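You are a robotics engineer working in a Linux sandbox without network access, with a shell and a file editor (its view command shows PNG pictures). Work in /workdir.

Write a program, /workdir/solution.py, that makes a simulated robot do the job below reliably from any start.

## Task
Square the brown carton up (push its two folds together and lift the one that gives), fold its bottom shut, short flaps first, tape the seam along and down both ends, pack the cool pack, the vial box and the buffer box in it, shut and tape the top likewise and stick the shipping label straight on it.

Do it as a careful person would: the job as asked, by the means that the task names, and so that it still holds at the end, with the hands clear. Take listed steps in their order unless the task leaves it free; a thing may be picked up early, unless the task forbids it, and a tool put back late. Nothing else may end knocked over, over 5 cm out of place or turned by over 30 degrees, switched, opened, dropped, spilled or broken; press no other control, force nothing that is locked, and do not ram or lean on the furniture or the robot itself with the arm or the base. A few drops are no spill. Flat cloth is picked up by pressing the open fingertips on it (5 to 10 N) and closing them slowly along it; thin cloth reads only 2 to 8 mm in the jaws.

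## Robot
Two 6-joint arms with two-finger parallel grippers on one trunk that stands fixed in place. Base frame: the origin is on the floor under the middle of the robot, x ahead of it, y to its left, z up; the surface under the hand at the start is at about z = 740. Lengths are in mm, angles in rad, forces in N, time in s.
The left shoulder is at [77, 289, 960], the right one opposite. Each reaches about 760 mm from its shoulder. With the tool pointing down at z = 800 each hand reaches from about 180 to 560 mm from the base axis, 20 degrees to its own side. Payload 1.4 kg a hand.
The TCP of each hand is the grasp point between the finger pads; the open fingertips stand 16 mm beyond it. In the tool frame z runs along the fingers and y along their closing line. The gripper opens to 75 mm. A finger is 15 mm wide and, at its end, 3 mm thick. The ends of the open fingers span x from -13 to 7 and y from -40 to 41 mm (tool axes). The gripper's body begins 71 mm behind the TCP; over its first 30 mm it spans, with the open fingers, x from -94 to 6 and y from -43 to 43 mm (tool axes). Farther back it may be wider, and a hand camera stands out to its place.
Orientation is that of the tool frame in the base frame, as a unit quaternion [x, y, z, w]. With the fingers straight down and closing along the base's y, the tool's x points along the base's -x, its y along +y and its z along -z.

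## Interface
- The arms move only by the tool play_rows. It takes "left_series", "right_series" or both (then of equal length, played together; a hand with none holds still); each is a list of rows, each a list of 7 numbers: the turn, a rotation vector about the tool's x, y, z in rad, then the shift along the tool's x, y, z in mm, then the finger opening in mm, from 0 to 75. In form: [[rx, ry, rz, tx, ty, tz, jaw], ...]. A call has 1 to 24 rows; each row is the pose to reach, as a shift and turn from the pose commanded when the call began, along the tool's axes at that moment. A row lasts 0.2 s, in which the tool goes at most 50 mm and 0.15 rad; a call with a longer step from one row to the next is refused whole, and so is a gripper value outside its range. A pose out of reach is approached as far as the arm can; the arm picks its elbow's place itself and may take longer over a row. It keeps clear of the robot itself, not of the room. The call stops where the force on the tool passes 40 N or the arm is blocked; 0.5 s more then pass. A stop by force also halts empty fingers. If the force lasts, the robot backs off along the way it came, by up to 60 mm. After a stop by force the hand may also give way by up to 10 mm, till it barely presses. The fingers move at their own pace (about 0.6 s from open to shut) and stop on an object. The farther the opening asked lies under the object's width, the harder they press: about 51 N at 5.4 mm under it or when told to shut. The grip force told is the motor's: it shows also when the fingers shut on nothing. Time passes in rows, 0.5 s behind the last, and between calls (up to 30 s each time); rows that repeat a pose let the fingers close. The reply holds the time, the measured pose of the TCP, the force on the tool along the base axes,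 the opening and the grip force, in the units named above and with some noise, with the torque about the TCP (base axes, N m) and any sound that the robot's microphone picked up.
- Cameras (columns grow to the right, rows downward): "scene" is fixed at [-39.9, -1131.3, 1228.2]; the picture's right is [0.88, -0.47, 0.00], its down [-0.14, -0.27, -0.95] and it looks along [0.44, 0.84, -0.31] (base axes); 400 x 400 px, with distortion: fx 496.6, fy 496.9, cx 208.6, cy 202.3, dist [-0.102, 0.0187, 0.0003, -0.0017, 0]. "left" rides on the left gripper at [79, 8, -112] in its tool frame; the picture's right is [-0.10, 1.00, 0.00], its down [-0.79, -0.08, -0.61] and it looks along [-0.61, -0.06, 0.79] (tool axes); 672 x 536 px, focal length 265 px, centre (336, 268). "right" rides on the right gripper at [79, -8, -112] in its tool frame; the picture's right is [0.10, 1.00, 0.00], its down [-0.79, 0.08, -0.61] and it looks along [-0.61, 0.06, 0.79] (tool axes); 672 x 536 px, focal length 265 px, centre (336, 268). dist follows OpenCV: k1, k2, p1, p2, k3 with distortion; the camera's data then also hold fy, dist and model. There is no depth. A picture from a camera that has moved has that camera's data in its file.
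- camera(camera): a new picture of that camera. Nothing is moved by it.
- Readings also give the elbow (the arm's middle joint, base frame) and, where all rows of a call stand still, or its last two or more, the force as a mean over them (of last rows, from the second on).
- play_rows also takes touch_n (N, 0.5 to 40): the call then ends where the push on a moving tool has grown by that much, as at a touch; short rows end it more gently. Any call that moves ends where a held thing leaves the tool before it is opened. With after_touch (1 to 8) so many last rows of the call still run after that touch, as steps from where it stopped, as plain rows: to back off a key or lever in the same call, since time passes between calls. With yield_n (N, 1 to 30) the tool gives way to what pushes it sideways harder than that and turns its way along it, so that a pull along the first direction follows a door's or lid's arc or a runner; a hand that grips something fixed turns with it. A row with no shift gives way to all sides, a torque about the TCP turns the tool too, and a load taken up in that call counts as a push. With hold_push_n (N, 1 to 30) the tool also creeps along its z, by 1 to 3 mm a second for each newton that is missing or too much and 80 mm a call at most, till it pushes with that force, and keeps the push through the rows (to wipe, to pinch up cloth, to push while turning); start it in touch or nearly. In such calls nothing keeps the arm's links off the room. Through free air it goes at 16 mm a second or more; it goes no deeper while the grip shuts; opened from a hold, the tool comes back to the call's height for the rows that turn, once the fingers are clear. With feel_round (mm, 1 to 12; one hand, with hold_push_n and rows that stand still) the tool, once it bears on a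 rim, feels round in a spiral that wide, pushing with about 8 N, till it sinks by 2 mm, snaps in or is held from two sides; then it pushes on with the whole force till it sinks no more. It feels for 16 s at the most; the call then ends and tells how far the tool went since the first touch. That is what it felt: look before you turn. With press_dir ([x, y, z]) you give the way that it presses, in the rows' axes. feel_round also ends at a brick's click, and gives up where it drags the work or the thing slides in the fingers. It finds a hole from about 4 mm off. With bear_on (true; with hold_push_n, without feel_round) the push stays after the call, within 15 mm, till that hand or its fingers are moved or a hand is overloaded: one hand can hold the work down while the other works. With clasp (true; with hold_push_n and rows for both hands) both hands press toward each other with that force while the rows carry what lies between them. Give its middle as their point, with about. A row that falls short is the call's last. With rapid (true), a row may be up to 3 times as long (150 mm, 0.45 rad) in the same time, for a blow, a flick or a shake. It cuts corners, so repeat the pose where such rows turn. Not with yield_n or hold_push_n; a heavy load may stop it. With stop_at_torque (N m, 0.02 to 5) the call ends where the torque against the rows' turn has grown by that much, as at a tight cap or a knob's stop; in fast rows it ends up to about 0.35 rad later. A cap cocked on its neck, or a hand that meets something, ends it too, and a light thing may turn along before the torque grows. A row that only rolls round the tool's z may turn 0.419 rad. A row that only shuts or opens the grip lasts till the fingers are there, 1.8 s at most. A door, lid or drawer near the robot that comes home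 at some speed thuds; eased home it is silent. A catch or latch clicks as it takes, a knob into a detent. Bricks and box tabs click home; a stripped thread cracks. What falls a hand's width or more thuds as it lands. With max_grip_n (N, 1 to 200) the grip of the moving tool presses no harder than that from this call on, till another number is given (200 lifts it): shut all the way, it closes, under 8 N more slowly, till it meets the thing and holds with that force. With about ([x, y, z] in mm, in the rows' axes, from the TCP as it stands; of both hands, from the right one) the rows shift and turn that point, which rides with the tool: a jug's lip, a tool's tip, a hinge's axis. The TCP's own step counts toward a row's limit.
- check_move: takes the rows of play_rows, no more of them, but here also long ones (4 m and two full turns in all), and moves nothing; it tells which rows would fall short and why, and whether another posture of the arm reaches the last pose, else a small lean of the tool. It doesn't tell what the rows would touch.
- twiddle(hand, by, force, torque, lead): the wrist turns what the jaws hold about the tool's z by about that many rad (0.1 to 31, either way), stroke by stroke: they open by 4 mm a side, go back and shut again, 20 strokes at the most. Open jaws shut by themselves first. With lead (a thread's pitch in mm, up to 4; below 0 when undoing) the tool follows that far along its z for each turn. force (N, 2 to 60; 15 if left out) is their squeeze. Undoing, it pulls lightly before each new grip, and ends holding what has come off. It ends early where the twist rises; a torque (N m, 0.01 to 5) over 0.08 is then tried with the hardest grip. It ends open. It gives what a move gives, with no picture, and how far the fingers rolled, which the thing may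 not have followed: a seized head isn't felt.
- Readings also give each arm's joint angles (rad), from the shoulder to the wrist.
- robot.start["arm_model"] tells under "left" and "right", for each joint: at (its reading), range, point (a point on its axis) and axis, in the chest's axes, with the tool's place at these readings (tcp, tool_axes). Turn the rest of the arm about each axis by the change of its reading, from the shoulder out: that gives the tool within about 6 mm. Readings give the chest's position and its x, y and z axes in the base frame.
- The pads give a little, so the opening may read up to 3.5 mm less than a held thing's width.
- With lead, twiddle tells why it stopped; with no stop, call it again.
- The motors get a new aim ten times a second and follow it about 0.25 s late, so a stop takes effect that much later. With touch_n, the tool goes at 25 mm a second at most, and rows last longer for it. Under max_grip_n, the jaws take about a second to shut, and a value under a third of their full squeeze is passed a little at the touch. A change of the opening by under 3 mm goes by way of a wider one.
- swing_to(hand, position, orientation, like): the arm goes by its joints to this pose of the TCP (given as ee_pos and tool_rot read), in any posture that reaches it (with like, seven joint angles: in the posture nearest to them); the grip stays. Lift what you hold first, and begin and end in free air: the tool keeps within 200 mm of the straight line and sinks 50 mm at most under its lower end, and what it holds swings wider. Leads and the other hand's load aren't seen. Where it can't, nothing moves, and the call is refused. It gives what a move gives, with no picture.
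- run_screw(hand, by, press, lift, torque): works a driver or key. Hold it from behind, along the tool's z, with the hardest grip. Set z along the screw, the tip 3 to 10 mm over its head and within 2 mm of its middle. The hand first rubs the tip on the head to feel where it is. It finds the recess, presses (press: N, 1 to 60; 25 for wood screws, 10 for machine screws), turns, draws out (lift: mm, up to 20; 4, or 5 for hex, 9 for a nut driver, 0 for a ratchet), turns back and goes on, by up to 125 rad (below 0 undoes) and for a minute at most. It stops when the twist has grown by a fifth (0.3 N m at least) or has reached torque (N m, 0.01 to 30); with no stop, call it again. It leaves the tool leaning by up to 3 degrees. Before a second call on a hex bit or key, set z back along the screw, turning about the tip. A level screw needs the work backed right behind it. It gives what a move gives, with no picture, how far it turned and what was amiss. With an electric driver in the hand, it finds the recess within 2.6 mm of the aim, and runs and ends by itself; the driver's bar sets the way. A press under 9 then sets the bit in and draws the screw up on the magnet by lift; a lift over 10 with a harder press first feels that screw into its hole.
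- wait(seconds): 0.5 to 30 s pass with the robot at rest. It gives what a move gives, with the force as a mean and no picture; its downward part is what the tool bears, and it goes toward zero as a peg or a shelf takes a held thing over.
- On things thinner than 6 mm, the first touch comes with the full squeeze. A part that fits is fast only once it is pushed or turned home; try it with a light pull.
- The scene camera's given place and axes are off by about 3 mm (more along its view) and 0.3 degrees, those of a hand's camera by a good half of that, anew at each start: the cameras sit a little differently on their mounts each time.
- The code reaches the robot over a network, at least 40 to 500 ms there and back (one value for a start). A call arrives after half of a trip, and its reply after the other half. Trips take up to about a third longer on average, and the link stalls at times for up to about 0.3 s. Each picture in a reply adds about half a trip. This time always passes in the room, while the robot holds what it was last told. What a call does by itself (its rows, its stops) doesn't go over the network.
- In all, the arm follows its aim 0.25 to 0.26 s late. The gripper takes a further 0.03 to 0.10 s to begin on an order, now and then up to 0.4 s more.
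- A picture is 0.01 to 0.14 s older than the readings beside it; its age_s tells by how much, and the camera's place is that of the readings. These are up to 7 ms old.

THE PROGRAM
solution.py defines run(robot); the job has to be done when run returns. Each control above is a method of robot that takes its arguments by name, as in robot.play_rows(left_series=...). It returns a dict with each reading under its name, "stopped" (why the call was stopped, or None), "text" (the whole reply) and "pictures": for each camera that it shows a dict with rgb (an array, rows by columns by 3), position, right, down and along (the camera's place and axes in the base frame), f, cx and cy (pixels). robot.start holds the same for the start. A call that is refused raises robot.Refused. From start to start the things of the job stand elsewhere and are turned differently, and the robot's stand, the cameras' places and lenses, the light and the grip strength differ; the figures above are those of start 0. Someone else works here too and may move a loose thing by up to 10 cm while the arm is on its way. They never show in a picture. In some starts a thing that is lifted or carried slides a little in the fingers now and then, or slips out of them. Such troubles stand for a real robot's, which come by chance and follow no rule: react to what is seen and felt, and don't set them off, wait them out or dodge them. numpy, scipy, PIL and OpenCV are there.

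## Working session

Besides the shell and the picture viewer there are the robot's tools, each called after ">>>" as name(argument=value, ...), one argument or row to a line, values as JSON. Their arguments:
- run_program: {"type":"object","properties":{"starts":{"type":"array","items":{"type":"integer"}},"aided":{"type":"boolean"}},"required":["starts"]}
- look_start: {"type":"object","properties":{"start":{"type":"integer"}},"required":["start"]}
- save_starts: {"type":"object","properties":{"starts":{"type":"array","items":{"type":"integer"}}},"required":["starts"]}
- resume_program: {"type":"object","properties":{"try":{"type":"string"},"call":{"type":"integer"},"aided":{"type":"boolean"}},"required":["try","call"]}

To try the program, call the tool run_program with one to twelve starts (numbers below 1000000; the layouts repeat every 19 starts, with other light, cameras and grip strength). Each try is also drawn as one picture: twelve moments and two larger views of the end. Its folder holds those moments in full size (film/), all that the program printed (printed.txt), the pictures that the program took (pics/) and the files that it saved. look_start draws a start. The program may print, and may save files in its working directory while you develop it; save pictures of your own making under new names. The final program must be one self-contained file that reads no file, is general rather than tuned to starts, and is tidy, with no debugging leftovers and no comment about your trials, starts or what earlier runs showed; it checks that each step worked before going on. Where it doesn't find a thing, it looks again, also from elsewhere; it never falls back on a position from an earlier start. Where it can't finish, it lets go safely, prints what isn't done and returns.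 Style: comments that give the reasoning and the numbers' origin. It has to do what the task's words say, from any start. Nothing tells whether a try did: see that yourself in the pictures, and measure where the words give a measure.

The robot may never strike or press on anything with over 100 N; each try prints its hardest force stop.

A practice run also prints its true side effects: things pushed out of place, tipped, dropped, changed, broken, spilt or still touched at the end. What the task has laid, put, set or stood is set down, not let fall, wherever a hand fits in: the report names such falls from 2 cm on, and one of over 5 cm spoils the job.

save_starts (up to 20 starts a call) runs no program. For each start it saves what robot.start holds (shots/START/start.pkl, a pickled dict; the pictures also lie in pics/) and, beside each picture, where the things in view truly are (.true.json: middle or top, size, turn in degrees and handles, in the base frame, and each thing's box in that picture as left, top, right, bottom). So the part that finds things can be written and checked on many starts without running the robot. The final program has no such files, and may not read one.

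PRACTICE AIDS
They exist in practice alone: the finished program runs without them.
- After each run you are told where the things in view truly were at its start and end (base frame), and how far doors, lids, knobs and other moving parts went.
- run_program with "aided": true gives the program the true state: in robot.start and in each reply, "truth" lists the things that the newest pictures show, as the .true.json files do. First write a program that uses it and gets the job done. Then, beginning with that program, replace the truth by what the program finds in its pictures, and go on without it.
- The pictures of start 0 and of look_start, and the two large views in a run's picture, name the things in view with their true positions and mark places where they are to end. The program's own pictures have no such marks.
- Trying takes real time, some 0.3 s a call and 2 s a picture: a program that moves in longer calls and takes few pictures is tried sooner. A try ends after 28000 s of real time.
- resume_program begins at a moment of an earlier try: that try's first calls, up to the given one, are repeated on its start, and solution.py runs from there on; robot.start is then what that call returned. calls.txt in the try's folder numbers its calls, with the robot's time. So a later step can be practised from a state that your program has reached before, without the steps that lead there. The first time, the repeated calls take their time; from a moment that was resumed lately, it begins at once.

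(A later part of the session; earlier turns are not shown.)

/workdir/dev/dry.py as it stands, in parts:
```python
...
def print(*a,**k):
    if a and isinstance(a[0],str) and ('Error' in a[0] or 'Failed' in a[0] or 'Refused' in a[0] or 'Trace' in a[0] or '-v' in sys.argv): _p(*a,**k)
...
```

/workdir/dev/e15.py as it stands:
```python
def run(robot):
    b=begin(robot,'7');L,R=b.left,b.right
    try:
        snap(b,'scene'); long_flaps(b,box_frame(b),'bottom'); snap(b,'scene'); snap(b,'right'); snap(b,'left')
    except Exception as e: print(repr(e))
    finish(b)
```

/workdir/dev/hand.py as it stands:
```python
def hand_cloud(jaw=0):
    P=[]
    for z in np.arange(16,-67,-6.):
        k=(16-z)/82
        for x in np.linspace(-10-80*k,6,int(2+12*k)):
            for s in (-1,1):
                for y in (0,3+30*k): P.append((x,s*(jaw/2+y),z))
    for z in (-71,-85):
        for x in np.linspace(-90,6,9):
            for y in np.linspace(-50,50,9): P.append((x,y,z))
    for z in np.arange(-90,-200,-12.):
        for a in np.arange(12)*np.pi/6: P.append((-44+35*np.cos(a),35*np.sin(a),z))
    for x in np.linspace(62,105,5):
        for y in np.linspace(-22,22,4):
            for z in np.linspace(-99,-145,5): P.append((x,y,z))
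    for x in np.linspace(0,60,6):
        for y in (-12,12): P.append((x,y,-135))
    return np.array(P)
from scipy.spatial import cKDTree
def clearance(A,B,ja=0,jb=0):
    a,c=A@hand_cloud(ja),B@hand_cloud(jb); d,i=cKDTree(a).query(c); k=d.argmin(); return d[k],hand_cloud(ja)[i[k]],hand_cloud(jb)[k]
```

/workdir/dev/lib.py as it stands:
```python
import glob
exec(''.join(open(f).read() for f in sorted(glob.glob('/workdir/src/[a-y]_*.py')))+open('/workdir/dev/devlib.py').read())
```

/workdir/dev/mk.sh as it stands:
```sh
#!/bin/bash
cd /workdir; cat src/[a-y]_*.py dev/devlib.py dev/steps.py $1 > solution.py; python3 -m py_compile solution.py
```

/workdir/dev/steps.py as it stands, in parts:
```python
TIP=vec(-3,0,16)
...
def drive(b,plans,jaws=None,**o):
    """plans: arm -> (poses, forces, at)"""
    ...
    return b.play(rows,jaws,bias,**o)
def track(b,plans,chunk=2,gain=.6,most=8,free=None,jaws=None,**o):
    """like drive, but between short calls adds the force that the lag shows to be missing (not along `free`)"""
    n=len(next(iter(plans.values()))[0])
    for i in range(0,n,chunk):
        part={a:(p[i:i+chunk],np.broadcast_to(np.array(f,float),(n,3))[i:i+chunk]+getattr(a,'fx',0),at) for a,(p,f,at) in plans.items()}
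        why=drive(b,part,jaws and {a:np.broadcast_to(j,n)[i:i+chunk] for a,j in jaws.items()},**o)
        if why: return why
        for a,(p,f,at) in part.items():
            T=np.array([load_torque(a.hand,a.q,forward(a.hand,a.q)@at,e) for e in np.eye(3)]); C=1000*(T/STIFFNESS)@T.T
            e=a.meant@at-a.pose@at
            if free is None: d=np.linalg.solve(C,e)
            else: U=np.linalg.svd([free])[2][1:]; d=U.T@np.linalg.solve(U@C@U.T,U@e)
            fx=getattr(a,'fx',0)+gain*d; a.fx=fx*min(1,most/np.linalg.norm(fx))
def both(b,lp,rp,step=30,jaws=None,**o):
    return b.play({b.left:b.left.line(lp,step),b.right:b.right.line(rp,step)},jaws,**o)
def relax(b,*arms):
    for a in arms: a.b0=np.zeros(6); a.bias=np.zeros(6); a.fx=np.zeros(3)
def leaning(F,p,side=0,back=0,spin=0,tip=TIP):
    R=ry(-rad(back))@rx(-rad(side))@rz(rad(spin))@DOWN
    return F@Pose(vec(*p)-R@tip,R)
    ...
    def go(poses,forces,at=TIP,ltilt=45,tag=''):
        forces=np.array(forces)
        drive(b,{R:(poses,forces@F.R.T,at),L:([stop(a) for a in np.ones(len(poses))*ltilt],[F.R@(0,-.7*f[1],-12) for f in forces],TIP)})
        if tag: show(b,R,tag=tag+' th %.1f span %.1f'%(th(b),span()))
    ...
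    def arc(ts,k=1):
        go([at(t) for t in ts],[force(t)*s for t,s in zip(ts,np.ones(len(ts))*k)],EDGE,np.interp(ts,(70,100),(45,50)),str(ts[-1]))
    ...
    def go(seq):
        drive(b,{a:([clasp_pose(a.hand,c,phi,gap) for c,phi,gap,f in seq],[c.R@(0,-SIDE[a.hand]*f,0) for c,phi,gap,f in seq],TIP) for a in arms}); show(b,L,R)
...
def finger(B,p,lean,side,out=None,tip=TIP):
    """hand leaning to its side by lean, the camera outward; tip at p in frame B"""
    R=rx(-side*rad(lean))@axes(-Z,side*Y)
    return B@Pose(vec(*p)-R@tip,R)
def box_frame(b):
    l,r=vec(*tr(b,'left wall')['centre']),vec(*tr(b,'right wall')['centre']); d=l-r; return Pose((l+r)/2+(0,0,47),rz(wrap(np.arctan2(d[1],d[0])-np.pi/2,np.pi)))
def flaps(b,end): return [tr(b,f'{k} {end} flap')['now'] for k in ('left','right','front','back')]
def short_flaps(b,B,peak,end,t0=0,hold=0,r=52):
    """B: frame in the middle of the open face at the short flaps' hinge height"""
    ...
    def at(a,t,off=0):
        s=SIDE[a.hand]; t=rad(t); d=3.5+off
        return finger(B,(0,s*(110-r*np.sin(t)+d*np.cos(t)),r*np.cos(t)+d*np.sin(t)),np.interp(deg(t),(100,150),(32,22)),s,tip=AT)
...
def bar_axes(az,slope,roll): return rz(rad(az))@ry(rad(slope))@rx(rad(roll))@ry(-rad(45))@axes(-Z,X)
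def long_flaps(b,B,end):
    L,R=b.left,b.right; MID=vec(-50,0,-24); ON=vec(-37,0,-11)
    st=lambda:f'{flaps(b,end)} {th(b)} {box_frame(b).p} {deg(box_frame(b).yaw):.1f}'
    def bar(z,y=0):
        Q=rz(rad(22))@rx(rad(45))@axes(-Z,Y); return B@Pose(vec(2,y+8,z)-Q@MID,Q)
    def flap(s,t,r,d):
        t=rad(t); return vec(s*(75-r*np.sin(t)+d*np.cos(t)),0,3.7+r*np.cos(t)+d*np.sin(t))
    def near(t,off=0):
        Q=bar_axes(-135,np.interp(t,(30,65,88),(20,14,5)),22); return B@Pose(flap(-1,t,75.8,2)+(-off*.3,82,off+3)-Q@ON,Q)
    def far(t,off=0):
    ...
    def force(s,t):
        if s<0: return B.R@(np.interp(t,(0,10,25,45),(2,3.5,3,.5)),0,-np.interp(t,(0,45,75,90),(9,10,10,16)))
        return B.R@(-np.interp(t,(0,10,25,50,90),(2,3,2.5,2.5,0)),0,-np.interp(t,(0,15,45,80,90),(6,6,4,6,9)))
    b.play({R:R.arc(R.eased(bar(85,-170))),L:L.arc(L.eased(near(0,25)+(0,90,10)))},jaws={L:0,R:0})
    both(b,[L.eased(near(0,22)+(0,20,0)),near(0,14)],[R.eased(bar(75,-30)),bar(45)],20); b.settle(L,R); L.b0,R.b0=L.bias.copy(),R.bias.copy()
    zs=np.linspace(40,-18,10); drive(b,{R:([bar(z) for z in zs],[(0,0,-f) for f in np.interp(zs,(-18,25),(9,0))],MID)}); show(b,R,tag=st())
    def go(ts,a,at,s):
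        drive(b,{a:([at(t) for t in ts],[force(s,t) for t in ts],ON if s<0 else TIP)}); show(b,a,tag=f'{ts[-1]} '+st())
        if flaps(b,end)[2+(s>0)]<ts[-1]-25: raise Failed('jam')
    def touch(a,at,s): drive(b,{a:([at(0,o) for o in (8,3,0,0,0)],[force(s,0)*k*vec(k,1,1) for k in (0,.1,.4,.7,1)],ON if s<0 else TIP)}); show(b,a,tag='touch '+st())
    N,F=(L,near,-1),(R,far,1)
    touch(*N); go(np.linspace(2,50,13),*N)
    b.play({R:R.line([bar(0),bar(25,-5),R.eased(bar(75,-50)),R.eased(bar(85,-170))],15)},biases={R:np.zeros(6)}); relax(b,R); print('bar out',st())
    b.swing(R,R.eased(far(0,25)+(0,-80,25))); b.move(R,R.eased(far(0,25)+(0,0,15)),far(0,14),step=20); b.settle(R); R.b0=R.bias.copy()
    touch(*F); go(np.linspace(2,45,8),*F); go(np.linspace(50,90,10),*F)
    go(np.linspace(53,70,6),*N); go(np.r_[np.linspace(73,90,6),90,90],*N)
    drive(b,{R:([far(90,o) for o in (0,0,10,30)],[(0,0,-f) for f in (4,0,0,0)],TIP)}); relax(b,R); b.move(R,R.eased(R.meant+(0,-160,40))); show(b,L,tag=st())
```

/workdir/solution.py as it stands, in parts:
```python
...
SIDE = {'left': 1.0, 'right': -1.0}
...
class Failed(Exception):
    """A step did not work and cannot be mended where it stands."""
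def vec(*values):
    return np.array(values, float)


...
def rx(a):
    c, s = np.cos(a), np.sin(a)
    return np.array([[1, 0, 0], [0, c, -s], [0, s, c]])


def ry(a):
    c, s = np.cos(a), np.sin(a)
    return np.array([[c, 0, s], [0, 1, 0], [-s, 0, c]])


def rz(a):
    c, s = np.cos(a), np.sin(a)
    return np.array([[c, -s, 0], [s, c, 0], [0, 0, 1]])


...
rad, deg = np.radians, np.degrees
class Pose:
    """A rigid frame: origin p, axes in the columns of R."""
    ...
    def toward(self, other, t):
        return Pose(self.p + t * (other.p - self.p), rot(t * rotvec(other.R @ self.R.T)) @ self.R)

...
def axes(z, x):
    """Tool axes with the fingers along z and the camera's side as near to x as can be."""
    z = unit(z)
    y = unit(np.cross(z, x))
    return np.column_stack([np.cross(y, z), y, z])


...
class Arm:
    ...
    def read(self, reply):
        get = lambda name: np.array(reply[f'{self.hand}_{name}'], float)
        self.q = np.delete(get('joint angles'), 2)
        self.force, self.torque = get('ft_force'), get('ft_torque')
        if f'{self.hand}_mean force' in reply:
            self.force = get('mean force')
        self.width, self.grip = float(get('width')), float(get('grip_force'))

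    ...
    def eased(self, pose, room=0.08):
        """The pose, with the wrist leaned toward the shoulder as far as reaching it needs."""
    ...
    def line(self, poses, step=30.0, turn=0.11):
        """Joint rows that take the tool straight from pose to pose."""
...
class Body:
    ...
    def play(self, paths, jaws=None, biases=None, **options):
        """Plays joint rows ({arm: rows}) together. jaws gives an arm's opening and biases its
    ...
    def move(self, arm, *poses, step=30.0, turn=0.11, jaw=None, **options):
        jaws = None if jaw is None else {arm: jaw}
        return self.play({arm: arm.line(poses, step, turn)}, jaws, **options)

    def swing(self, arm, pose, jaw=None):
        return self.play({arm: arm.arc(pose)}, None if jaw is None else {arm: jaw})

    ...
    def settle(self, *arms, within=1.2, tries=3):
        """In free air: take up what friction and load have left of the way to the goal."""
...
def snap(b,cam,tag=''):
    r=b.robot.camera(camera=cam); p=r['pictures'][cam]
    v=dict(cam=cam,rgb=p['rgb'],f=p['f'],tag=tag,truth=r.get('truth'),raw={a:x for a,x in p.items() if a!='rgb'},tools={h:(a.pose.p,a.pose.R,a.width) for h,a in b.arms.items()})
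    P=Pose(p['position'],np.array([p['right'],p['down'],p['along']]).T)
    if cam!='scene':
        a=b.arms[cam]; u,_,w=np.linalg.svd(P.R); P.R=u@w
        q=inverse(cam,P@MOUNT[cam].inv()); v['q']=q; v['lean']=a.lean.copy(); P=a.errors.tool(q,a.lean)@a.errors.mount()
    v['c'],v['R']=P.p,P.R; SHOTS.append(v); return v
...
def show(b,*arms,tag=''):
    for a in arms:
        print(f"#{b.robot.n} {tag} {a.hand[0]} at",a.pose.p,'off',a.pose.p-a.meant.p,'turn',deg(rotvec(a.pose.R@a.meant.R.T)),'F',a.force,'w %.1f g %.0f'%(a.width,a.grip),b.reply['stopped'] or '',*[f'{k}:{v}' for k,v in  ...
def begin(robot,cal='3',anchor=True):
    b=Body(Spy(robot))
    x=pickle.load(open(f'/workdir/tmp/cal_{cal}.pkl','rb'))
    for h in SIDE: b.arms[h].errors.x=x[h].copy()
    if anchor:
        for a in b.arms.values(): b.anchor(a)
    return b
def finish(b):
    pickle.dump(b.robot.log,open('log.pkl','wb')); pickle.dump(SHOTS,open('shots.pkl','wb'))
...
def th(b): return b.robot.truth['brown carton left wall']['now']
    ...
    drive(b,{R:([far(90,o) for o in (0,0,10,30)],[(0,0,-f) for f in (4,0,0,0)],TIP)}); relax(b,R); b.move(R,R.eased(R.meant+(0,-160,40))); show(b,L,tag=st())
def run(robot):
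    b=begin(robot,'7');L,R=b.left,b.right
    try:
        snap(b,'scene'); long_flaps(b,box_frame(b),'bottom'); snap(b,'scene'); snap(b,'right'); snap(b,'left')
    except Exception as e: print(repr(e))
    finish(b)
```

```bash
cd /workdir; python3 - <<'E'
s=open('dev/steps.py').read()
s=s.replace("Q=bar_axes(-135,np.interp(t,(30,65,88),(20,14,5)),22); return B@Pose(flap(-1,t,75.8,2)+(-off*.3,82,off+3)-Q@ON,Q)","Q=bar_axes(-135,np.interp(t,(30,65,88),(15,12,4)),np.interp(t,(50,80),(35,28))); return B@Pose(flap(-1,t,75.8,2)+(-off*.3,70,off-2)-Q@ON,Q)")
s=s.replace("B.R@(np.interp(t,(0,10,25,45),(2,3.5,3,.5)),0,","B.R@(np.interp(t,(0,10,25,45,80),(2,3.5,3.5,2,0)),-1,")
s=s.replace("touch(*N); go(np.linspace(2,50,13),*N)","touch(*N); go(np.linspace(2,47,13),*N)")
open('dev/steps.py','w').write(s)
E
dev/mk.sh dev/e15.py; sed -i "s/raise Failed('jam')/pass/" solution.py; python3 dev/dry.py 030_start7 0 2>&1 | tail -20; dev/mk.sh dev/e15.py
```

```text
dry ok, t=53
```

>>> resume_program(
  try="025_start7",
  call=118,
  aided=true,
)

```text
start 7: the program ran to its end; ended at 291 s after 20 calls; force stops 0; side effects: sample carton front bottom is still touched; picture: runs/035_start7/film.png
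truly, at the start (base frame, mm): brown carton middle [415.0, 75.0, 742.0], turned -90.0 degrees; cool pack middle [554.0, 380.0, 752.0], turned 157.0 degrees; brown carton inside top [370.0, 75.0, 818.0], turned -90.0 degrees; vial box middle [370.0, 260.0, 760.0], turned -2.0 degrees; buffer box middle [502.0, 255.0, 758.0], turned -47.0 degrees; shipping label middle [600.0, -225.0, 815.0], turned -90.0 degrees; brown carton back bottom flap middle [326.0, -75.0, 751.0], turned to 0.0 degrees (shut 90.0, open 0.0); brown carton left bottom flap middle [330.0, 110.0, 748.0], turned to 0.0 degrees (shut 90.0, open 0.0); brown carton back wall middle [415.0, -75.0, 751.0], turned to 178.0 degrees (shut 90.0, open 0.0); brown carton front bottom flap middle [326.0, 75.0, 742.0], turned to 0.0 degrees (shut 90.0, open 0.0); brown carton left wall middle [415.0, 110.0, 748.0], turned to 2.0 degrees (shut 90.0, open 0.0); brown carton back top flap middle [504.0, -75.0, 751.0], turned to 0.0 degrees (shut 90.0, open 0.0); brown carton left top flap middle [500.0, 110.0, 748.0], turned to 0.0 degrees (shut 90.0, open 0.0); brown carton front top flap middle [504.0, 75.0, 742.0], turned to 0.0 degrees (shut 90.0, open 0.0); red tape gun middle [439.0, -351.0, 769.0], turned 10.0 degrees; label feeder middle [626.0, -225.0, 777.0], turned -90.0 degrees
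truly, at the end (base frame, mm): brown carton middle [326.0, -38.0, 899.0], turned -99.0 degrees; cool pack middle [554.0, 380.0, 752.0], turned 157.0 degrees; brown carton inside top [404.0, -31.0, 942.0], turned -99.0 degrees; vial box middle [300.0, 448.0, 760.0], turned 0.0 degrees; buffer box middle [429.0, 452.0, 758.0], turned 1.0 degrees; shipping label middle [600.0, -225.0, 815.0], turned -90.0 degrees; brown carton front bottom flap middle [349.0, -6.0, 975.0], turned to 31.6 degrees (shut 90.0, open 0.0); brown carton back bottom flap middle [481.0, -30.0, 987.0], turned to -1.4 degrees (shut 90.0, open 0.0); brown carton left bottom flap middle [413.0, 34.0, 916.0], turned to 88.3 degrees (shut 90.0, open 0.0); brown carton back wall middle [477.0, -67.0, 906.0], turned to 92.6 degrees (shut 90.0, open 0.0); brown carton right bottom flap middle [394.0, -97.0, 981.0], turned to 80.8 degrees (shut 90.0, open 0.0); brown carton left wall middle [419.0, 48.0, 856.0], turned to 87.4 degrees (shut 90.0, open 0.0); brown carton right wall middle [385.0, -153.0, 949.0], turned to 87.4 degrees (shut 90.0, open 0.0); brown carton back top flap middle [473.0, -103.0, 826.0], turned to 1.1 degrees (shut 90.0, open 0.0); brown carton left top flap middle [416.0, 13.0, 779.0], turned to 0.0 degrees (shut 90.0, open 0.0); brown carton front top flap middle [326.0, -75.0, 818.0], turned to 4.7 degrees (shut 90.0, open 0.0)
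truly, parts that move: brown carton back bottom flap turns from 90 (shut) to 0 (open) degrees: 0 at the start, -1.6 to 0.8 on the way, -1.4 at the end; brown carton left bottom flap turns from 90 (shut) to 0 (open) degrees: 0 at the start, 0 to 105.6 on the way, 88.3 at the end; brown carton back wall turns from 90 (shut) to 0 (open) degrees: 178 at the start, 91.4 to 178 on the way, 92.6 at the end; brown carton front bottom flap turns from 90 (shut) to 0 (open) degrees: 0 at the start, 0 to 42.8 on the way, 31.6 at the end; brown carton left wall turns from 90 (shut) to 0 (open) degrees: 2 at the start, 2 to 88.6 on the way, 87.4 at the end; brown carton back top flap turns from 90 (shut) to 0 (open) degrees: 0 at the start, 0 to 5.9 on the way, 1.1 at the end; brown carton left top flap turns from 90 (shut) to 0 (open) degrees: 0 at the start, 0 to 0 on the way, 0 at the end; brown carton front top flap turns from 90 (shut) to 0 (open) degrees: 0 at the start, -1.2 to 4.7 on the way, 4.7 at the end
#10 [99.5, 107.0, 0.2, 0.7] 87.4 [393.  -3. 913.] 1.0 r at [378.5  55.3 920.7] off [9.  1.3 7.4] turn [ 0.4 -3.2 -1. ] F [ 1.8 -0.3 11.6] w 0.0 g 44 
#11 touch [99.9, 107.2, 3.2, 0.8] 87.4 [394.   -2.5 913. ] 1.0 l at [277.5  47.6 994.6] off [ 0.6  0.5 -1.7] turn [ 0.4 -0.1 -0. ] F [-1.7  0.9 11.9] w 0.1 g 41 
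#12 47.0 [105.6, 109.9, 38.2, -1.6] 87.4 [394.5  -2.5 913. ] 0.8 l at [324.5  47.8 982.7] off [-8.5 -0.6  8.1] turn [-0.3  2.3  0. ] F [-8.4  3.1 13.1] w 0.1 g 40 
bar out [88.5, 83.4, 41.9, -1.4] 87.4 [391.5 -31.5 935. ] -8.2
#19 touch [88.3, 81.2, 32.9, -1.5] 87.4 [424.5 -42.  946. ] 0.3 r at [458.8  -5.4 956.8] off [-18.4  -9.5 -35.3] turn [-3.6  5.4  0.4] F [-1.6 -2.2  2.1] w 0.0 g 44 
#20 45.0 [88.3, 80.8, 31.6, -1.4] 87.4 [402.  -52.5 949.5] -9.6 r at [429.6 -11.9 951.4] off [  7.  -14.8 -19. ] turn [-3.2  0.7 -4.4] F [ 2.8 -0.7 -1.1] w 0.0 g 44 
Failed('jam')
```

```bash
cd /workdir; python3 - <<'E'
s=open('dev/steps.py').read()
s=s.replace("[bar(0),bar(25,-5),R.eased(bar(75,-50)),R.eased(bar(85,-170))]","[bar(0),bar(12,-5),bar(16,-110),R.eased(bar(30,-190)),R.eased(bar(85,-200))]")
s=s.replace("touch(*N); go(np.linspace(2,47,13),*N)","touch(*N); go(np.linspace(2,44,13),*N)")
open('dev/steps.py','w').write(s)
E
dev/mk.sh dev/e15.py; sed -i "s/raise Failed('jam')/pass/" solution.py; python3 dev/dry.py 030_start7 0 2>&1 | tail -20; dev/mk.sh dev/e15.py
```

```text
dry ok, t=54
```

>>> resume_program(
  try="025_start7",
  call=118,
  aided=true,
)

```text
start 7: the program ran to its end; ended at 292 s after 21 calls; force stops 0; side effects: sample carton back bottom is still touched; sample carton front bottom is still touched; picture: runs/036_start7/film.png
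truly, at the start (base frame, mm): brown carton middle [415.0, 75.0, 742.0], turned -90.0 degrees; cool pack middle [554.0, 380.0, 752.0], turned 157.0 degrees; brown carton inside top [370.0, 75.0, 818.0], turned -90.0 degrees; vial box middle [370.0, 260.0, 760.0], turned -2.0 degrees; buffer box middle [502.0, 255.0, 758.0], turned -47.0 degrees; shipping label middle [600.0, -225.0, 815.0], turned -90.0 degrees; brown carton back bottom flap middle [326.0, -75.0, 751.0], turned to 0.0 degrees (shut 90.0, open 0.0); brown carton left bottom flap middle [330.0, 110.0, 748.0], turned to 0.0 degrees (shut 90.0, open 0.0); brown carton back wall middle [415.0, -75.0, 751.0], turned to 178.0 degrees (shut 90.0, open 0.0); brown carton front bottom flap middle [326.0, 75.0, 742.0], turned to 0.0 degrees (shut 90.0, open 0.0); brown carton left wall middle [415.0, 110.0, 748.0], turned to 2.0 degrees (shut 90.0, open 0.0); brown carton back top flap middle [504.0, -75.0, 751.0], turned to 0.0 degrees (shut 90.0, open 0.0); brown carton left top flap middle [500.0, 110.0, 748.0], turned to 0.0 degrees (shut 90.0, open 0.0); brown carton front top flap middle [504.0, 75.0, 742.0], turned to 0.0 degrees (shut 90.0, open 0.0); red tape gun middle [439.0, -351.0, 769.0], turned 10.0 degrees; label feeder middle [626.0, -225.0, 777.0], turned -90.0 degrees
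truly, at the end (base frame, mm): brown carton middle [305.0, 5.0, 866.0], turned -98.0 degrees; cool pack middle [554.0, 380.0, 752.0], turned 157.0 degrees; brown carton inside top [381.0, -5.0, 911.0], turned -98.0 degrees; vial box middle [300.0, 448.0, 760.0], turned 0.0 degrees; buffer box middle [429.0, 452.0, 758.0], turned 1.0 degrees; shipping label middle [600.0, -225.0, 815.0], turned -90.0 degrees; brown carton back bottom flap middle [450.0, -9.0, 954.0], turned to 12.1 degrees (shut 90.0, open 0.0); brown carton front bottom flap middle [335.0, 1.0, 941.0], turned to 50.8 degrees (shut 90.0, open 0.0); brown carton left bottom flap middle [393.0, 71.0, 916.0], turned to 85.5 degrees (shut 90.0, open 0.0); brown carton left wall middle [397.0, 108.0, 866.0], turned to 91.8 degrees (shut 90.0, open 0.0); brown carton back wall middle [458.0, -10.0, 866.0], turned to 88.2 degrees (shut 90.0, open 0.0); brown carton right bottom flap middle [371.0, -75.0, 914.0], turned to 88.5 degrees (shut 90.0, open 0.0); brown carton right wall middle [367.0, -113.0, 866.0], turned to 91.8 degrees (shut 90.0, open 0.0); brown carton front top flap middle [306.0, 5.0, 778.0], turned to 1.5 degrees (shut 90.0, open 0.0); brown carton left top flap middle [397.0, 108.0, 781.0], turned to 0.0 degrees (shut 90.0, open 0.0); brown carton back top flap middle [460.0, -10.0, 778.0], turned to -3.2 degrees (shut 90.0, open 0.0)
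truly, parts that move: brown carton back bottom flap turns from 90 (shut) to 0 (open) degrees: 0 at the start, -2.7 to 12.1 on the way, 12.1 at the end; brown carton left bottom flap turns from 90 (shut) to 0 (open) degrees: 0 at the start, 0 to 105.5 on the way, 85.5 at the end; brown carton back wall turns from 90 (shut) to 0 (open) degrees: 178 at the start, 88.2 to 178 on the way, 88.2 at the end; brown carton front bottom flap turns from 90 (shut) to 0 (open) degrees: 0 at the start, 0 to 50.8 on the way, 50.8 at the end; brown carton left wall turns from 90 (shut) to 0 (open) degrees: 2 at the start, 2 to 91.8 on the way, 91.8 at the end; brown carton back top flap turns from 90 (shut) to 0 (open) degrees: 0 at the start, -3.2 to 7.3 on the way, -3.2 at the end; brown carton left top flap turns from 90 (shut) to 0 (open) degrees: 0 at the start, 0 to 0 on the way, 0 at the end; brown carton front top flap turns from 90 (shut) to 0 (open) degrees: 0 at the start, -2.3 to 1.5 on the way, 1.5 at the end
#10 [100.2, 107.3, 0.2, 0.8] 87.4 [394.5  -2.  913. ] 0.8 r at [379.6  56.2 919.9] off [10.1  2.2  6.6] turn [ 0.5 -3.6 -0.3] F [-1.6 -0.3  9.8] w 0.0 g 44 
#11 touch [100.2, 107.3, 3.5, 0.8] 87.4 [394.5  -2.  913. ] 0.8 l at [277.5  48.  993.6] off [ 0.6  0.9 -2.6] turn [ 0.6 -0.3 -0.2] F [-4.2  2.1 12. ] w 0.1 g 41 
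#12 44.0 [105.5, 109.9, 37.8, -0.3] 87.4 [397.5  -2.  913. ] 0.8 l at [324.7  47.7 981.6] off [-5.5 -0.6  4.5] turn [ 0.2  1.8 -0.2] F [-8.2  2.3 10.7] w 0.1 g 40 
bar out [88.6, 84.1, 45.2, -1.5] 87.4 [389. -15. 916.] -6.2
#20 touch [88.7, 84.7, 49.1, -2.7] 87.4 [403.   -7.5 916. ] 1.0 r at [484.    5.2 999.2] off [6.8 1.1 7.2] turn [ 1.3 -2.2 -0.9] F [4.2 0.1 8.1] w 0.0 g 43 
#21 45.0 [85.5, 88.5, 50.8, 12.1] 91.8 [382.   -2.5 913. ] -7.7 r at [443.3   5.1 996.9] off [20.7  2.2 26.4] turn [ 2.5 -6.2 -2.3] F [-1.1 -3.1  5.4] w 0.0 g 44 
Failed('jam')
```

```bash
cd /workdir; python3 - <<'E'
s=open('dev/steps.py').read()
i=s.index('def long_flaps')
s=s[:i]+'''def long_flaps(b,B,end,held=False,yn=62,yf=5):
    L,R=b.left,b.right; MID=vec(-50,0,-24); ON=vec(-37,0,-11)
    st=lambda:f'{flaps(b,end)} {th(b)} {box_frame(b).p} {deg(box_frame(b).yaw):.1f}'
    def bar(z,y=0):
        Q=rz(rad(22))@rx(rad(45))@axes(-Z,Y); return B@Pose(vec(2,y+8,z)-Q@MID,Q)
    def flap(s,t,r,d):
        t=rad(t); return vec(s*(75-r*np.sin(t)+d*np.cos(t)),0,3.7+r*np.cos(t)+d*np.sin(t))
    def near(t,off=0):
        Q=bar_axes(-135,np.interp(t,(30,65,88),(15,12,4)),np.interp(t,(50,80),(35,28))); return B@Pose(flap(-1,t,75.8,2)+(-off*.3,yn,off-2)-Q@ON,Q)
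    def far(t,off=0):
        k=np.clip((t-45)/10,0,1); back=np.interp(t,(35,60,90),(55,35,0))
        a=leaning(B,flap(1,t,75.8,3)+(off*.5,yf,off),-25,back,tip=(6,0,-10)); c=leaning(B,flap(1,t,48,3.5+off)+(0,yf,0),-25,back,tip=(4,0,16))
        return a.toward(c,k)
    def force(s,t):
        if s<0: return B.R@(np.interp(t,(0,10,25,45,80),(1.5,3,3,2,0)),0,-np.interp(t,(0,45,75,90),(5,5,7,16)))
        return B.R@(-np.interp(t,(0,10,25,50,90),(1.5,3,3,2.5,0)),0,-np.interp(t,(0,15,45,80,90),(5,5,4,6,9)))
    N,F=(L,near,-1),(R,far,1); AT={L:ON,R:TIP}
    def go(*parts):
        drive(b,{a:([at(t) for t in ts],[force(s,t) for t in ts],AT[a]) for (a,at,s),ts in parts}); show(b,*[p[0][0] for p in parts],tag=f'{parts[0][1][-1]} '+st())
        if any(flaps(b,end)[2+(p[0][2]>0)]<p[1][-1]-25 for p in parts): raise Failed('jam')
    def touch(*who): drive(b,{a:([at(0,o) for o in (8,3,0,0,0)],[force(s,0)*k*vec(k,1,1) for k in (0,.1,.4,.7,1)],AT[a]) for a,at,s in who}); print('touch',st())
    if held:
        b.play({R:R.arc(R.eased(bar(85,-170))),L:L.arc(L.eased(near(0,25)+(0,90,10)))},jaws={L:0,R:0})
        both(b,[L.eased(near(0,22)+(0,20,0)),near(0,14)],[R.eased(bar(75,-30)),bar(45)],20); b.settle(L,R); L.b0,R.b0=L.bias.copy(),R.bias.copy()
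        zs=np.linspace(40,-18,10); drive(b,{R:([bar(z) for z in zs],[(0,0,-f) for f in np.interp(zs,(-18,25),(9,0))],MID)}); show(b,R,tag=st())
        touch(N); go((N,np.linspace(2,44,13)))
        b.play({R:R.line([bar(0),bar(12,-5),bar(16,-110),R.eased(bar(30,-190)),R.eased(bar(85,-200))],15)},biases={R:np.zeros(6)}); relax(b,R); print('bar out',st())
        b.swing(R,R.eased(far(0,25)+(0,-80,25))); b.move(R,R.eased(far(0,25)+(0,0,15)),far(0,14),step=20); b.settle(R); R.b0=R.bias.copy()
        touch(F); go((F,np.linspace(2,45,8)))
    else:
        b.play({R:R.arc(R.eased(far(0,25)+(0,-80,25))),L:L.arc(L.eased(near(0,25)+(0,90,10)))},jaws={L:0,R:0})
        both(b,[L.eased(near(0,22)+(0,20,0)),near(0,14)],[R.eased(far(0,25)+(0,0,15)),far(0,14)],20); b.settle(L,R); L.b0,R.b0=L.bias.copy(),R.bias.copy()
        touch(N,F); go((N,np.linspace(2,44,12)),(F,np.linspace(2,45,12)))
    go((F,np.linspace(50,90,10)))
    go((N,np.linspace(48,70,6))); go((N,np.r_[np.linspace(73,90,6),90,90]))
    drive(b,{R:([far(90,o) for o in (0,0,10,30)],[(0,0,-f) for f in (4,0,0,0)],TIP)}); relax(b,R); b.move(R,R.eased(R.meant+(0,-160,40))); show(b,L,tag=st())
'''
open('dev/steps.py','w').write(s)
open('dev/e16.py','w').write('''def run(robot):
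    b=begin(robot,'7');L,R=b.left,b.right
    try:
        snap(b,'scene'); short_flaps(b,box_frame(b),152,'bottom',hold=15); print(b.robot.n); long_flaps(b,box_frame(b),'bottom'); snap(b,'scene'); snap(b,'right'); snap(b,'left')
    except Exception as e: print(repr(e))
    finish(b)
''')
E
dev/mk.sh dev/e16.py; sed -i "s/raise Failed('jam')/pass/" solution.py; python3 dev/dry.py 025_start7 1 2>&1 | tail -20; dev/mk.sh dev/e16.py; head -c 600 runs/025_start7/calls.txt
```

```text
dry ok, t=66
1 0.9 s swing_to
2 1.9 s swing_to
3 3.8 s play_rows
4 4.0 s camera
5 5.6 s play_rows
6 6.8 s play_rows
7 8.0 s play_rows
8 9.1 s play_rows
9 10.7 s play_rows
10 13.7 s play_rows
11 16.5 s play_rows
12 18.5 s play_rows
13 20.1 s play_rows
14 21.7 s play_rows
15 24.5 s play_rows
16 24.7 s camera
17 26.3 s play_rows
18 27.5 s play_rows
19 29.1 s play_rows
20 32.2 s play_rows
21 35.3 s play_rows
22 37.2 s play_rows
23 38.8 s play_rows
24 39.6 s play_rows
25 40.6 s swing_to
26 41.5 s swing_to
27 44.3 s play_rows
28 45.9 s play_rows
29 47.1 s play_rows
30 48.3 s play_rows
31 49.5 s play_rows
32 51.3
```

>>> resume_program(
  try="021_start7",
  call=74,
  aided=true,
)

```text
start 7: the program ran to its end; ended at 197 s after 21 calls; force stops 0; side effects: sample carton front bottom is still touched; sample carton back bottom is still touched; picture: runs/037_start7/film.png
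truly, at the start (base frame, mm): brown carton middle [415.0, 75.0, 742.0], turned -90.0 degrees; cool pack middle [554.0, 380.0, 752.0], turned 157.0 degrees; brown carton inside top [370.0, 75.0, 818.0], turned -90.0 degrees; vial box middle [370.0, 260.0, 760.0], turned -2.0 degrees; buffer box middle [502.0, 255.0, 758.0], turned -47.0 degrees; shipping label middle [600.0, -225.0, 815.0], turned -90.0 degrees; brown carton back bottom flap middle [326.0, -75.0, 751.0], turned to 0.0 degrees (shut 90.0, open 0.0); brown carton left bottom flap middle [330.0, 110.0, 748.0], turned to 0.0 degrees (shut 90.0, open 0.0); brown carton back wall middle [415.0, -75.0, 751.0], turned to 178.0 degrees (shut 90.0, open 0.0); brown carton front bottom flap middle [326.0, 75.0, 742.0], turned to 0.0 degrees (shut 90.0, open 0.0); brown carton left wall middle [415.0, 110.0, 748.0], turned to 2.0 degrees (shut 90.0, open 0.0); brown carton back top flap middle [504.0, -75.0, 751.0], turned to 0.0 degrees (shut 90.0, open 0.0); brown carton left top flap middle [500.0, 110.0, 748.0], turned to 0.0 degrees (shut 90.0, open 0.0); brown carton front top flap middle [504.0, 75.0, 742.0], turned to 0.0 degrees (shut 90.0, open 0.0); red tape gun middle [439.0, -351.0, 769.0], turned 10.0 degrees; label feeder middle [626.0, -225.0, 777.0], turned -90.0 degrees
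truly, at the end (base frame, mm): brown carton middle [298.0, 1.0, 866.0], turned -98.0 degrees; cool pack middle [554.0, 380.0, 752.0], turned 157.0 degrees; vial box middle [300.0, 448.0, 760.0], turned 0.0 degrees; buffer box middle [429.0, 452.0, 758.0], turned 1.0 degrees; shipping label middle [600.0, -225.0, 815.0], turned -90.0 degrees; brown carton back bottom flap middle [448.0, -13.0, 955.0], turned to 4.4 degrees (shut 90.0, open 0.0); brown carton front bottom flap middle [305.0, 0.0, 955.0], turned to 11.2 degrees (shut 90.0, open 0.0); brown carton back wall middle [451.0, -14.0, 866.0], turned to 87.6 degrees (shut 90.0, open 0.0); brown carton left bottom flap middle [386.0, 66.0, 913.0], turned to 89.7 degrees (shut 90.0, open 0.0); brown carton right bottom flap middle [362.0, -79.0, 913.0], turned to 90.7 degrees (shut 90.0, open 0.0); brown carton left wall middle [389.0, 104.0, 866.0], turned to 92.4 degrees (shut 90.0, open 0.0); brown carton right wall middle [359.0, -117.0, 866.0], turned to 92.4 degrees (shut 90.0, open 0.0); brown carton front top flap middle [297.0, 1.0, 778.0], turned to -0.8 degrees (shut 90.0, open 0.0); brown carton left top flap middle [389.0, 104.0, 781.0], turned to 0.0 degrees (shut 90.0, open 0.0); leaflet middle [759.0, 70.0, 873.0], turned -90.0 degrees; label feeder middle [626.0, -225.0, 777.0], turned -90.0 degrees
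truly, parts that move: brown carton back bottom flap turns from 90 (shut) to 0 (open) degrees: 0 at the start, -0.1 to 4.4 on the way, 4.4 at the end; brown carton left bottom flap turns from 90 (shut) to 0 (open) degrees: 0 at the start, 0 to 148 on the way, 89.7 at the end; brown carton back wall turns from 90 (shut) to 0 (open) degrees: 178 at the start, 87.6 to 178 on the way, 87.6 at the end; brown carton front bottom flap turns from 90 (shut) to 0 (open) degrees: 0 at the start, 0 to 11.2 on the way, 11.2 at the end; brown carton left wall turns from 90 (shut) to 0 (open) degrees: 2 at the start, 2 to 92.4 on the way, 92.4 at the end; brown carton back top flap turns from 90 (shut) to 0 (open) degrees: 0 at the start, 0 to 0 on the way, 0 at the end; brown carton left top flap turns from 90 (shut) to 0 (open) degrees: 0 at the start, 0 to 0 on the way, 0 at the end; brown carton front top flap turns from 90 (shut) to 0 (open) degrees: 0 at the start, -1.1 to 0 on the way, -0.8 at the end
peak [145.6, 146.2, 0.2, 0.0] rest [89.7, 90.8, 0.2, 0.0]
14
touch [89.7, 90.7, 2.0, 0.7] 88.0 [388.5  -1.  913. ] 1.8
#21 44.0 [89.7, 90.7, 11.2, 4.4] 92.4 [374.   -6.5 913. ] -7.7 l at [ 299.6   39.  1001.1] off [-29.8  -2.6  24. ] turn [-3.6  7.1 -1.6] F [-13.1   4.   10.4] w 0.0 g 40 
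#21 44.0 [89.7, 90.7, 11.2, 4.4] 92.4 [374.   -6.5 913. ] -7.7 r at [455.7  -2.6 990.1] off [ 34.6 -10.5  19.6] turn [-0.6 -8.2 -3.4] F [ 5.6 -4.8  2.7] w 0.1 g 44 
Failed('jam')
```

```bash
cd /workdir; cat >> dev/steps.py <<'E'
def flap_point(s,t,r,d,y):
    t=rad(t); return vec(s*(75-r*np.sin(t)+d*np.cos(t)),y,3.7+r*np.cos(t)+d*np.sin(t))
def shut_longs(b,B,end,t0=0,r=55,yh=68):
    L,R=b.left,b.right; arms=(L,R); AT=vec(4,0,15)
    st=lambda:f'{flaps(b,end)} {th(b)} {box_frame(b).p} {deg(box_frame(b).yaw):.1f}'
    def at(a,t,off=0):
        s=SIDE[a.hand]; d=3.5+2.5+off+(76-r)*max(0,np.tan(rad(24-t)))
        return finger(B,flap_point(-s,t,r,d,16*s),38,s,tip=AT)
    def force(a,t):
        f=np.interp(t,(0,10,30,80,90),(3,5.5,6.5,8,10)); u=rad(np.interp(t,(0,20,90),(15,28,90))); return B.R@(SIDE[a.hand]*f*np.cos(u),0,-f*np.sin(u))
    b.play({a:a.arc(a.eased(at(a,0,14)+(0,120*SIDE[a.hand],45))) for a in arms},jaws={L:0,R:0})
    both(b,[L.eased(at(L,0,14)+(0,0,45)),at(L,0,14)],[R.eased(at(R,0,14)+(0,0,45)),at(R,0,14)],20); b.settle(L,R); L.b0,R.b0=L.bias.copy(),R.bias.copy()
    drive(b,{a:([at(a,0,o) for o in (8,3,0,0)],[force(a,0)*k for k in (0,.2,.6,1)],AT) for a in arms})
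    for ts in (np.linspace(4,24,6),np.linspace(28,56,8),np.linspace(60,90,8)):
        track(b,{a:([at(a,t) for t in ts],[force(a,t) for t in ts],AT) for a in arms},most=5,free=None if ts[-1]<80 else Z); show(b,L,R,tag=f'{ts[-1]} '+st()+str([L.fx,R.fx]))
        if min(flaps(b,end)[2:])<ts[-1]-25: raise Failed('jam')
    x=r-75
    def hold(y,jaw,roll,dx=0):
        Q=ry(-rad(roll))@rx(-rad(38))@axes(-Z,Y); return B@Pose(vec(x+dx,y,7.2)-Q@(AT+(0,-jaw/2,0)),Q)
    L.fx*=0
    track(b,{L:([hold(y,0,0,dx) for y,dx in zip(np.linspace(22,yh,6),np.linspace(0,-5,6))],(0,2.5,-9),AT)},chunk=3,most=4,free=Z); show(b,L,tag='slid '+st()); L.fx*=0
    jaws=[0,15,30,45,50,50,50,50,50,50]
    drive(b,{L:([hold(yh,j,ro,-5) for j,ro in zip(jaws,(4,4,4,4,4,4,2,0,0,0))],[(0,0,-f) for f in (10,10,10,10,10,10,12,15,18,18)],AT)},{L:[20,35,50]+[50]*7}); show(b,L,tag='spread '+st())
    drive(b,{R:([at(R,90,o) for o in (0,0,10,30)],[(0,0,-f) for f in (4,0,0,0)],AT)}); relax(b,R); b.move(R,R.eased(R.meant+(0,-160,40))); show(b,L,tag=st())
E
cat > dev/e17.py <<'E'
def run(robot):
    b=begin(robot,'7');L,R=b.left,b.right
    try:
        snap(b,'scene'); shut_longs(b,box_frame(b),'bottom'); snap(b,'scene'); snap(b,'right'); snap(b,'left')
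    except Exception as e: print(repr(e))
    finish(b)
E
dev/mk.sh dev/e17.py; sed -i "s/raise Failed('jam')/pass/" solution.py; python3 dev/dry.py 037_start7 14 2>&1 | tail -20; dev/mk.sh dev/e17.py; sed -n '74,90p' runs/037_start7/calls.txt
```

```text
dry ok, t=33
74 138.1 s camera
75 139.2 s swing_to
76 140.2 s swing_to
77 140.5 s camera
78 144.3 s play_rows
79 147.7 s play_rows
80 148.8 s play_rows
81 150.0 s play_rows
82 151.2 s play_rows
83 152.4 s play_rows
84 156.5 s play_rows
85 161.0 s play_rows
86 176.8 s wait
87 180.0 s play_rows
88 181.6 s play_rows
89 186.3 s play_rows
90 188.5 s play_rows
```

>>> resume_program(
  try="037_start7",
  call=88,
  aided=true,
)

```text
start 7: the program ran to its end; ended at 203 s after 16 calls; force stops 0; side effects: sample carton back bottom is still touched; sample carton front bottom is still touched; picture: runs/038_start7/film.png
truly, at the start (base frame, mm): brown carton middle [415.0, 75.0, 742.0], turned -90.0 degrees; cool pack middle [554.0, 380.0, 752.0], turned 157.0 degrees; brown carton inside top [370.0, 75.0, 818.0], turned -90.0 degrees; vial box middle [370.0, 260.0, 760.0], turned -2.0 degrees; buffer box middle [502.0, 255.0, 758.0], turned -47.0 degrees; shipping label middle [600.0, -225.0, 815.0], turned -90.0 degrees; brown carton back bottom flap middle [326.0, -75.0, 751.0], turned to 0.0 degrees (shut 90.0, open 0.0); brown carton left bottom flap middle [330.0, 110.0, 748.0], turned to 0.0 degrees (shut 90.0, open 0.0); brown carton back wall middle [415.0, -75.0, 751.0], turned to 178.0 degrees (shut 90.0, open 0.0); brown carton front bottom flap middle [326.0, 75.0, 742.0], turned to 0.0 degrees (shut 90.0, open 0.0); brown carton left wall middle [415.0, 110.0, 748.0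], turned to 2.0 degrees (shut 90.0, open 0.0); brown carton back top flap middle [504.0, -75.0, 751.0], turned to 0.0 degrees (shut 90.0, open 0.0); brown carton left top flap middle [500.0, 110.0, 748.0], turned to 0.0 degrees (shut 90.0, open 0.0); brown carton front top flap middle [504.0, 75.0, 742.0], turned to 0.0 degrees (shut 90.0, open 0.0); red tape gun middle [439.0, -351.0, 769.0], turned 10.0 degrees; label feeder middle [626.0, -225.0, 777.0], turned -90.0 degrees
truly, at the end (base frame, mm): brown carton middle [308.0, 5.0, 866.0], turned -96.0 degrees; cool pack middle [554.0, 380.0, 752.0], turned 157.0 degrees; vial box middle [300.0, 448.0, 760.0], turned 0.0 degrees; buffer box middle [429.0, 452.0, 758.0], turned 1.0 degrees; shipping label middle [600.0, -225.0, 815.0], turned -90.0 degrees; brown carton front bottom flap middle [339.0, 2.0, 940.0], turned to 53.9 degrees (shut 90.0, open 0.0); brown carton back bottom flap middle [445.0, -3.0, 952.0], turned to 25.7 degrees (shut 90.0, open 0.0); brown carton left bottom flap middle [394.0, 73.0, 913.0], turned to 89.7 degrees (shut 90.0, open 0.0); brown carton right bottom flap middle [375.0, -73.0, 913.0], turned to 90.9 degrees (shut 90.0, open 0.0); brown carton back wall middle [462.0, -5.0, 866.0], turned to 87.6 degrees (shut 90.0, open 0.0); brown carton left wall middle [397.0, 111.0, 866.0], turned to 92.4 degrees (shut 90.0, open 0.0); brown carton right wall middle [373.0, -111.0, 866.0], turned to 92.4 degrees (shut 90.0, open 0.0); brown carton front top flap middle [309.0, 5.0, 778.0], turned to 0.9 degrees (shut 90.0, open 0.0); brown carton left top flap middle [397.0, 111.0, 781.0], turned to 0.0 degrees (shut 90.0, open 0.0); label feeder middle [626.0, -225.0, 777.0], turned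 -90.0 degrees; leaflet middle [759.0, 70.0, 873.0], turned -90.0 degrees
truly, parts that move: brown carton back bottom flap turns from 90 (shut) to 0 (open) degrees: 0 at the start, 0 to 25.7 on the way, 25.7 at the end; brown carton left bottom flap turns from 90 (shut) to 0 (open) degrees: 0 at the start, 0 to 148.1 on the way, 89.7 at the end; brown carton back wall turns from 90 (shut) to 0 (open) degrees: 178 at the start, 87.6 to 178 on the way, 87.6 at the end; brown carton front bottom flap turns from 90 (shut) to 0 (open) degrees: 0 at the start, 0 to 53.9 on the way, 53.9 at the end; brown carton left wall turns from 90 (shut) to 0 (open) degrees: 2 at the start, 2 to 92.4 on the way, 92.4 at the end; brown carton back top flap turns from 90 (shut) to 0 (open) degrees: 0 at the start, 0 to 0 on the way, 0 at the end; brown carton left top flap turns from 90 (shut) to 0 (open) degrees: 0 at the start, 0 to 0 on the way, 0 at the end; brown carton front top flap turns from 90 (shut) to 0 (open) degrees: 0 at the start, -1.1 to 0.9 on the way, 0.9 at the end
#12 24.0 [89.7, 90.9, 12.8, 13.9] 92.4 [386.   0. 913.] -6.2[array([ 0.5, -2.6, -1.3]), array([-0.2,  0.3,  2.5])] l at [322.7  24.8 984.3] off [-7.5  4.   0.7] turn [0.2 1.9 0.2] F [-9.4  3.6  1.6] w 0.0 g 41 
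#12 24.0 [89.7, 90.9, 12.8, 13.9] 92.4 [386.   0. 913.] -6.2[array([ 0.5, -2.6, -1.3]), array([-0.2,  0.3,  2.5])] r at [452.2 -25.4 978.2] off [ 5.7 -2.5 -5.4] turn [ 0.2 -1.2 -0.3] F [ 3.3 -2.  -0.2] w 0.1 g 43 
#16 56.0 [89.7, 90.9, 53.1, 25.7] 92.4 [385.   0. 913.] -6.2[array([ 4.5, -2.1, -0.6]), array([-4.5, -0.8,  1.9])] l at [348.3  20.8 962.6] off [-7.3 -0.2 -4.1] turn [ 0.2  2.9 -0.5] F [-9.   1.6  3.5] w 0.0 g 40 
#16 56.0 [89.7, 90.9, 53.1, 25.7] 92.4 [385.   0. 913.] -6.2[array([ 4.5, -2.1, -0.6]), array([-4.5, -0.8,  1.9])] r at [438.  -23.8 973.5] off [16.8 -0.8  6.9] turn [ 1.  -4.7 -1. ] F [ 9.6 -0.7  7. ] w 0.1 g 44 
Failed('jam')
```

```bash
cd /workdir; python3 - <<'E'
s=open('dev/steps.py').read()
s=s.replace('''def track(b,plans,chunk=2,gain=.6,most=8,free=None,jaws=None,**o):''','''def track(b,plans,chunk=2,gain=.6,most=8,free=None,jaws=None,lag=99,**o):''')
s=s.replace('''    for i in range(0,n,chunk):
        part={a:(p[i:i+chunk],''','''    i=waits=0
    while i<n:
        part={a:(p[i:i+chunk] if not waits else [p[i:i+chunk][-1]]*len(p[i:i+chunk]),''')
s=s.replace('''        if why: return why
        for a,(p,f,at) in part.items():''','''        if why: return why
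        worst=0
        for a,(p,f,at) in part.items():''')
s=s.replace('''a.fx=fx*min(1,most/np.linalg.norm(fx))
''','''a.fx=fx*min(1,most/np.linalg.norm(fx)); worst=max(worst,np.linalg.norm(e if free is None else U@e))
        if worst>lag and waits<3: waits+=1
        else: i+=chunk; waits=0
''')
s=s.replace("def shut_longs(b,B,end,t0=0,r=55,yh=68)","def shut_longs(b,B,end,t0=0,r=58,yh=68)")
s=s.replace("flap_point(-s,t,r,d,16*s)","flap_point(-s,t,r,d,np.interp(t,(15,35,55,80),(-14,0,3,16))*s)")
s=s.replace("f=np.interp(t,(0,10,30,80,90),(3,5.5,6.5,8,10))","f=np.interp(t,(0,10,30,80,90),(4,7.5,8.5,8.5,11))")
s=s.replace("for a in arms},most=5,free=None","for a in arms},most=7,lag=8,free=None")
open('dev/steps.py','w').write(s)
E
dev/mk.sh dev/e17.py; sed -i "s/raise Failed('jam')/pass/" solution.py; python3 dev/dry.py 037_start7 14 2>&1 | tail -20; dev/mk.sh dev/e17.py
cat > tmp/r1.py <<'E'
exec(open('/workdir/dev/lib.py').read()); exec(open('/workdir/dev/hand.py').read()); exec(open('/workdir/dev/steps.py').read())
B=Pose((390,0,913)); AT=vec(4,0,15); r=58
def at(s,t,off=0):
    d=3.5+2.5+off+(76-r)*max(0,np.tan(rad(24-t)))
    return finger(B,flap_point(-s,t,r,d,np.interp(t,(15,35,55,80),(-14,0,3,16))*s),38,s,tip=AT)
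for t in range(0,91,10): print(t,clearance(at(1,t),at(-1,t)))
E
python3 tmp/r1.py
```

```text
dry ok, t=55
0 (np.float64(78.11700312718412), array([-54.,  50., -85.]), array([-54.,  50., -85.]))
10 (np.float64(50.65096456906905), array([-54.,  50., -85.]), array([-54.,  50., -85.]))
20 (np.float64(24.349201612866185), array([-42.,  50., -85.]), array([-66.,  50., -71.]))
30 (np.float64(5.256054429737497), array([-54.,  50., -85.]), array([-78.,  50., -71.]))
40 (np.float64(4.100399330805475), array([-66.,  50., -71.]), array([-66. ,  37.5, -71. ]))
50 (np.float64(3.233623104305007), array([-54. ,  37.5, -71. ]), array([-70.7,  31.5, -62. ]))
60 (np.float64(2.339088295252124), array([-54.,  25., -71.]), array([-72.4,  29.3, -56. ]))
70 (np.float64(1.9618160453327973), array([-43.7,  25. , -44. ]), array([-56.8,  20.6, -32. ]))
80 (np.float64(3.82500049339319), array([-49. ,  20.6, -32. ]), array([-51. ,  18.4, -26. ]))
90 (np.float64(2.8526382059368687), array([-45.1,  16.2, -20. ]), array([-45.1,  16.2, -20. ]))
```

```bash
cd /workdir; python3 - <<'E'
s=open('dev/steps.py').read()
s=s.replace("np.interp(t,(15,35,55,80),(-14,0,3,16))*s),38,s,tip=AT)","np.interp(t,(12,28,45,70),(-14,6,20,26))*s),45,s,tip=AT)")
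s=s.replace("Q=ry(-rad(roll))@rx(-rad(38))@axes(-Z,Y)","Q=ry(-rad(roll))@rx(-rad(45))@axes(-Z,Y)").replace("np.linspace(22,yh,6)","np.linspace(32,yh,6)")
open('dev/steps.py','w').write(s)
s=open('tmp/r1.py').read().replace("np.interp(t,(15,35,55,80),(-14,0,3,16))*s),38,s,tip=AT)","np.interp(t,(12,28,45,70),(-14,6,20,26))*s),45,s,tip=AT)"); exec(s)
E
dev/mk.sh dev/e17.py; sed -i "s/raise Failed('jam')/pass/" solution.py; python3 dev/dry.py 037_start7 14 2>&1 | tail -20; dev/mk.sh dev/e17.py
```

```text
0 (np.float64(78.06969849384282), array([-78.,  50., -85.]), array([-78.,  50., -85.]))
10 (np.float64(50.577977985721404), array([-78.,  50., -85.]), array([-78.,  50., -85.]))
20 (np.float64(23.97243670719173), array([-90.,  50., -85.]), array([-90.,  50., -85.]))
30 (np.float64(4.644004679270503), array([-90.,  50., -71.]), array([-90.,  50., -71.]))
40 (np.float64(19.406296716780396), array([-90.,  50., -71.]), array([-86.1,  31.5, -62. ]))
50 (np.float64(24.56667322801932), array([-86.1,  31.5, -62. ]), array([-86.1,  31.5, -62. ]))
60 (np.float64(28.290891822654174), array([-74.4,  27.1, -50. ]), array([-74.4,  27.1, -50. ]))
70 (np.float64(32.65202245074431), array([-62.7,  22.8, -38. ]), array([-62.7,  22.8, -38. ]))
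80 (np.float64(32.254759129317), array([-51. ,  18.4, -26. ]), array([-51. ,  18.4, -26. ]))
90 (np.float64(32.07145837275931), array([-45.1,  16.2, -20. ]), array([-45.1,  16.2, -20. ]))
dry ok, t=54
```

```bash
cd /workdir; sed -i 's/np.interp(t,(12,28,45,70),(-14,6,20,26))\*s)/np.interp(t,(10,28,45,70),(-14,13,19,24))*s)/' dev/steps.py; dev/mk.sh dev/e17.py
```

```text
(no output)
```

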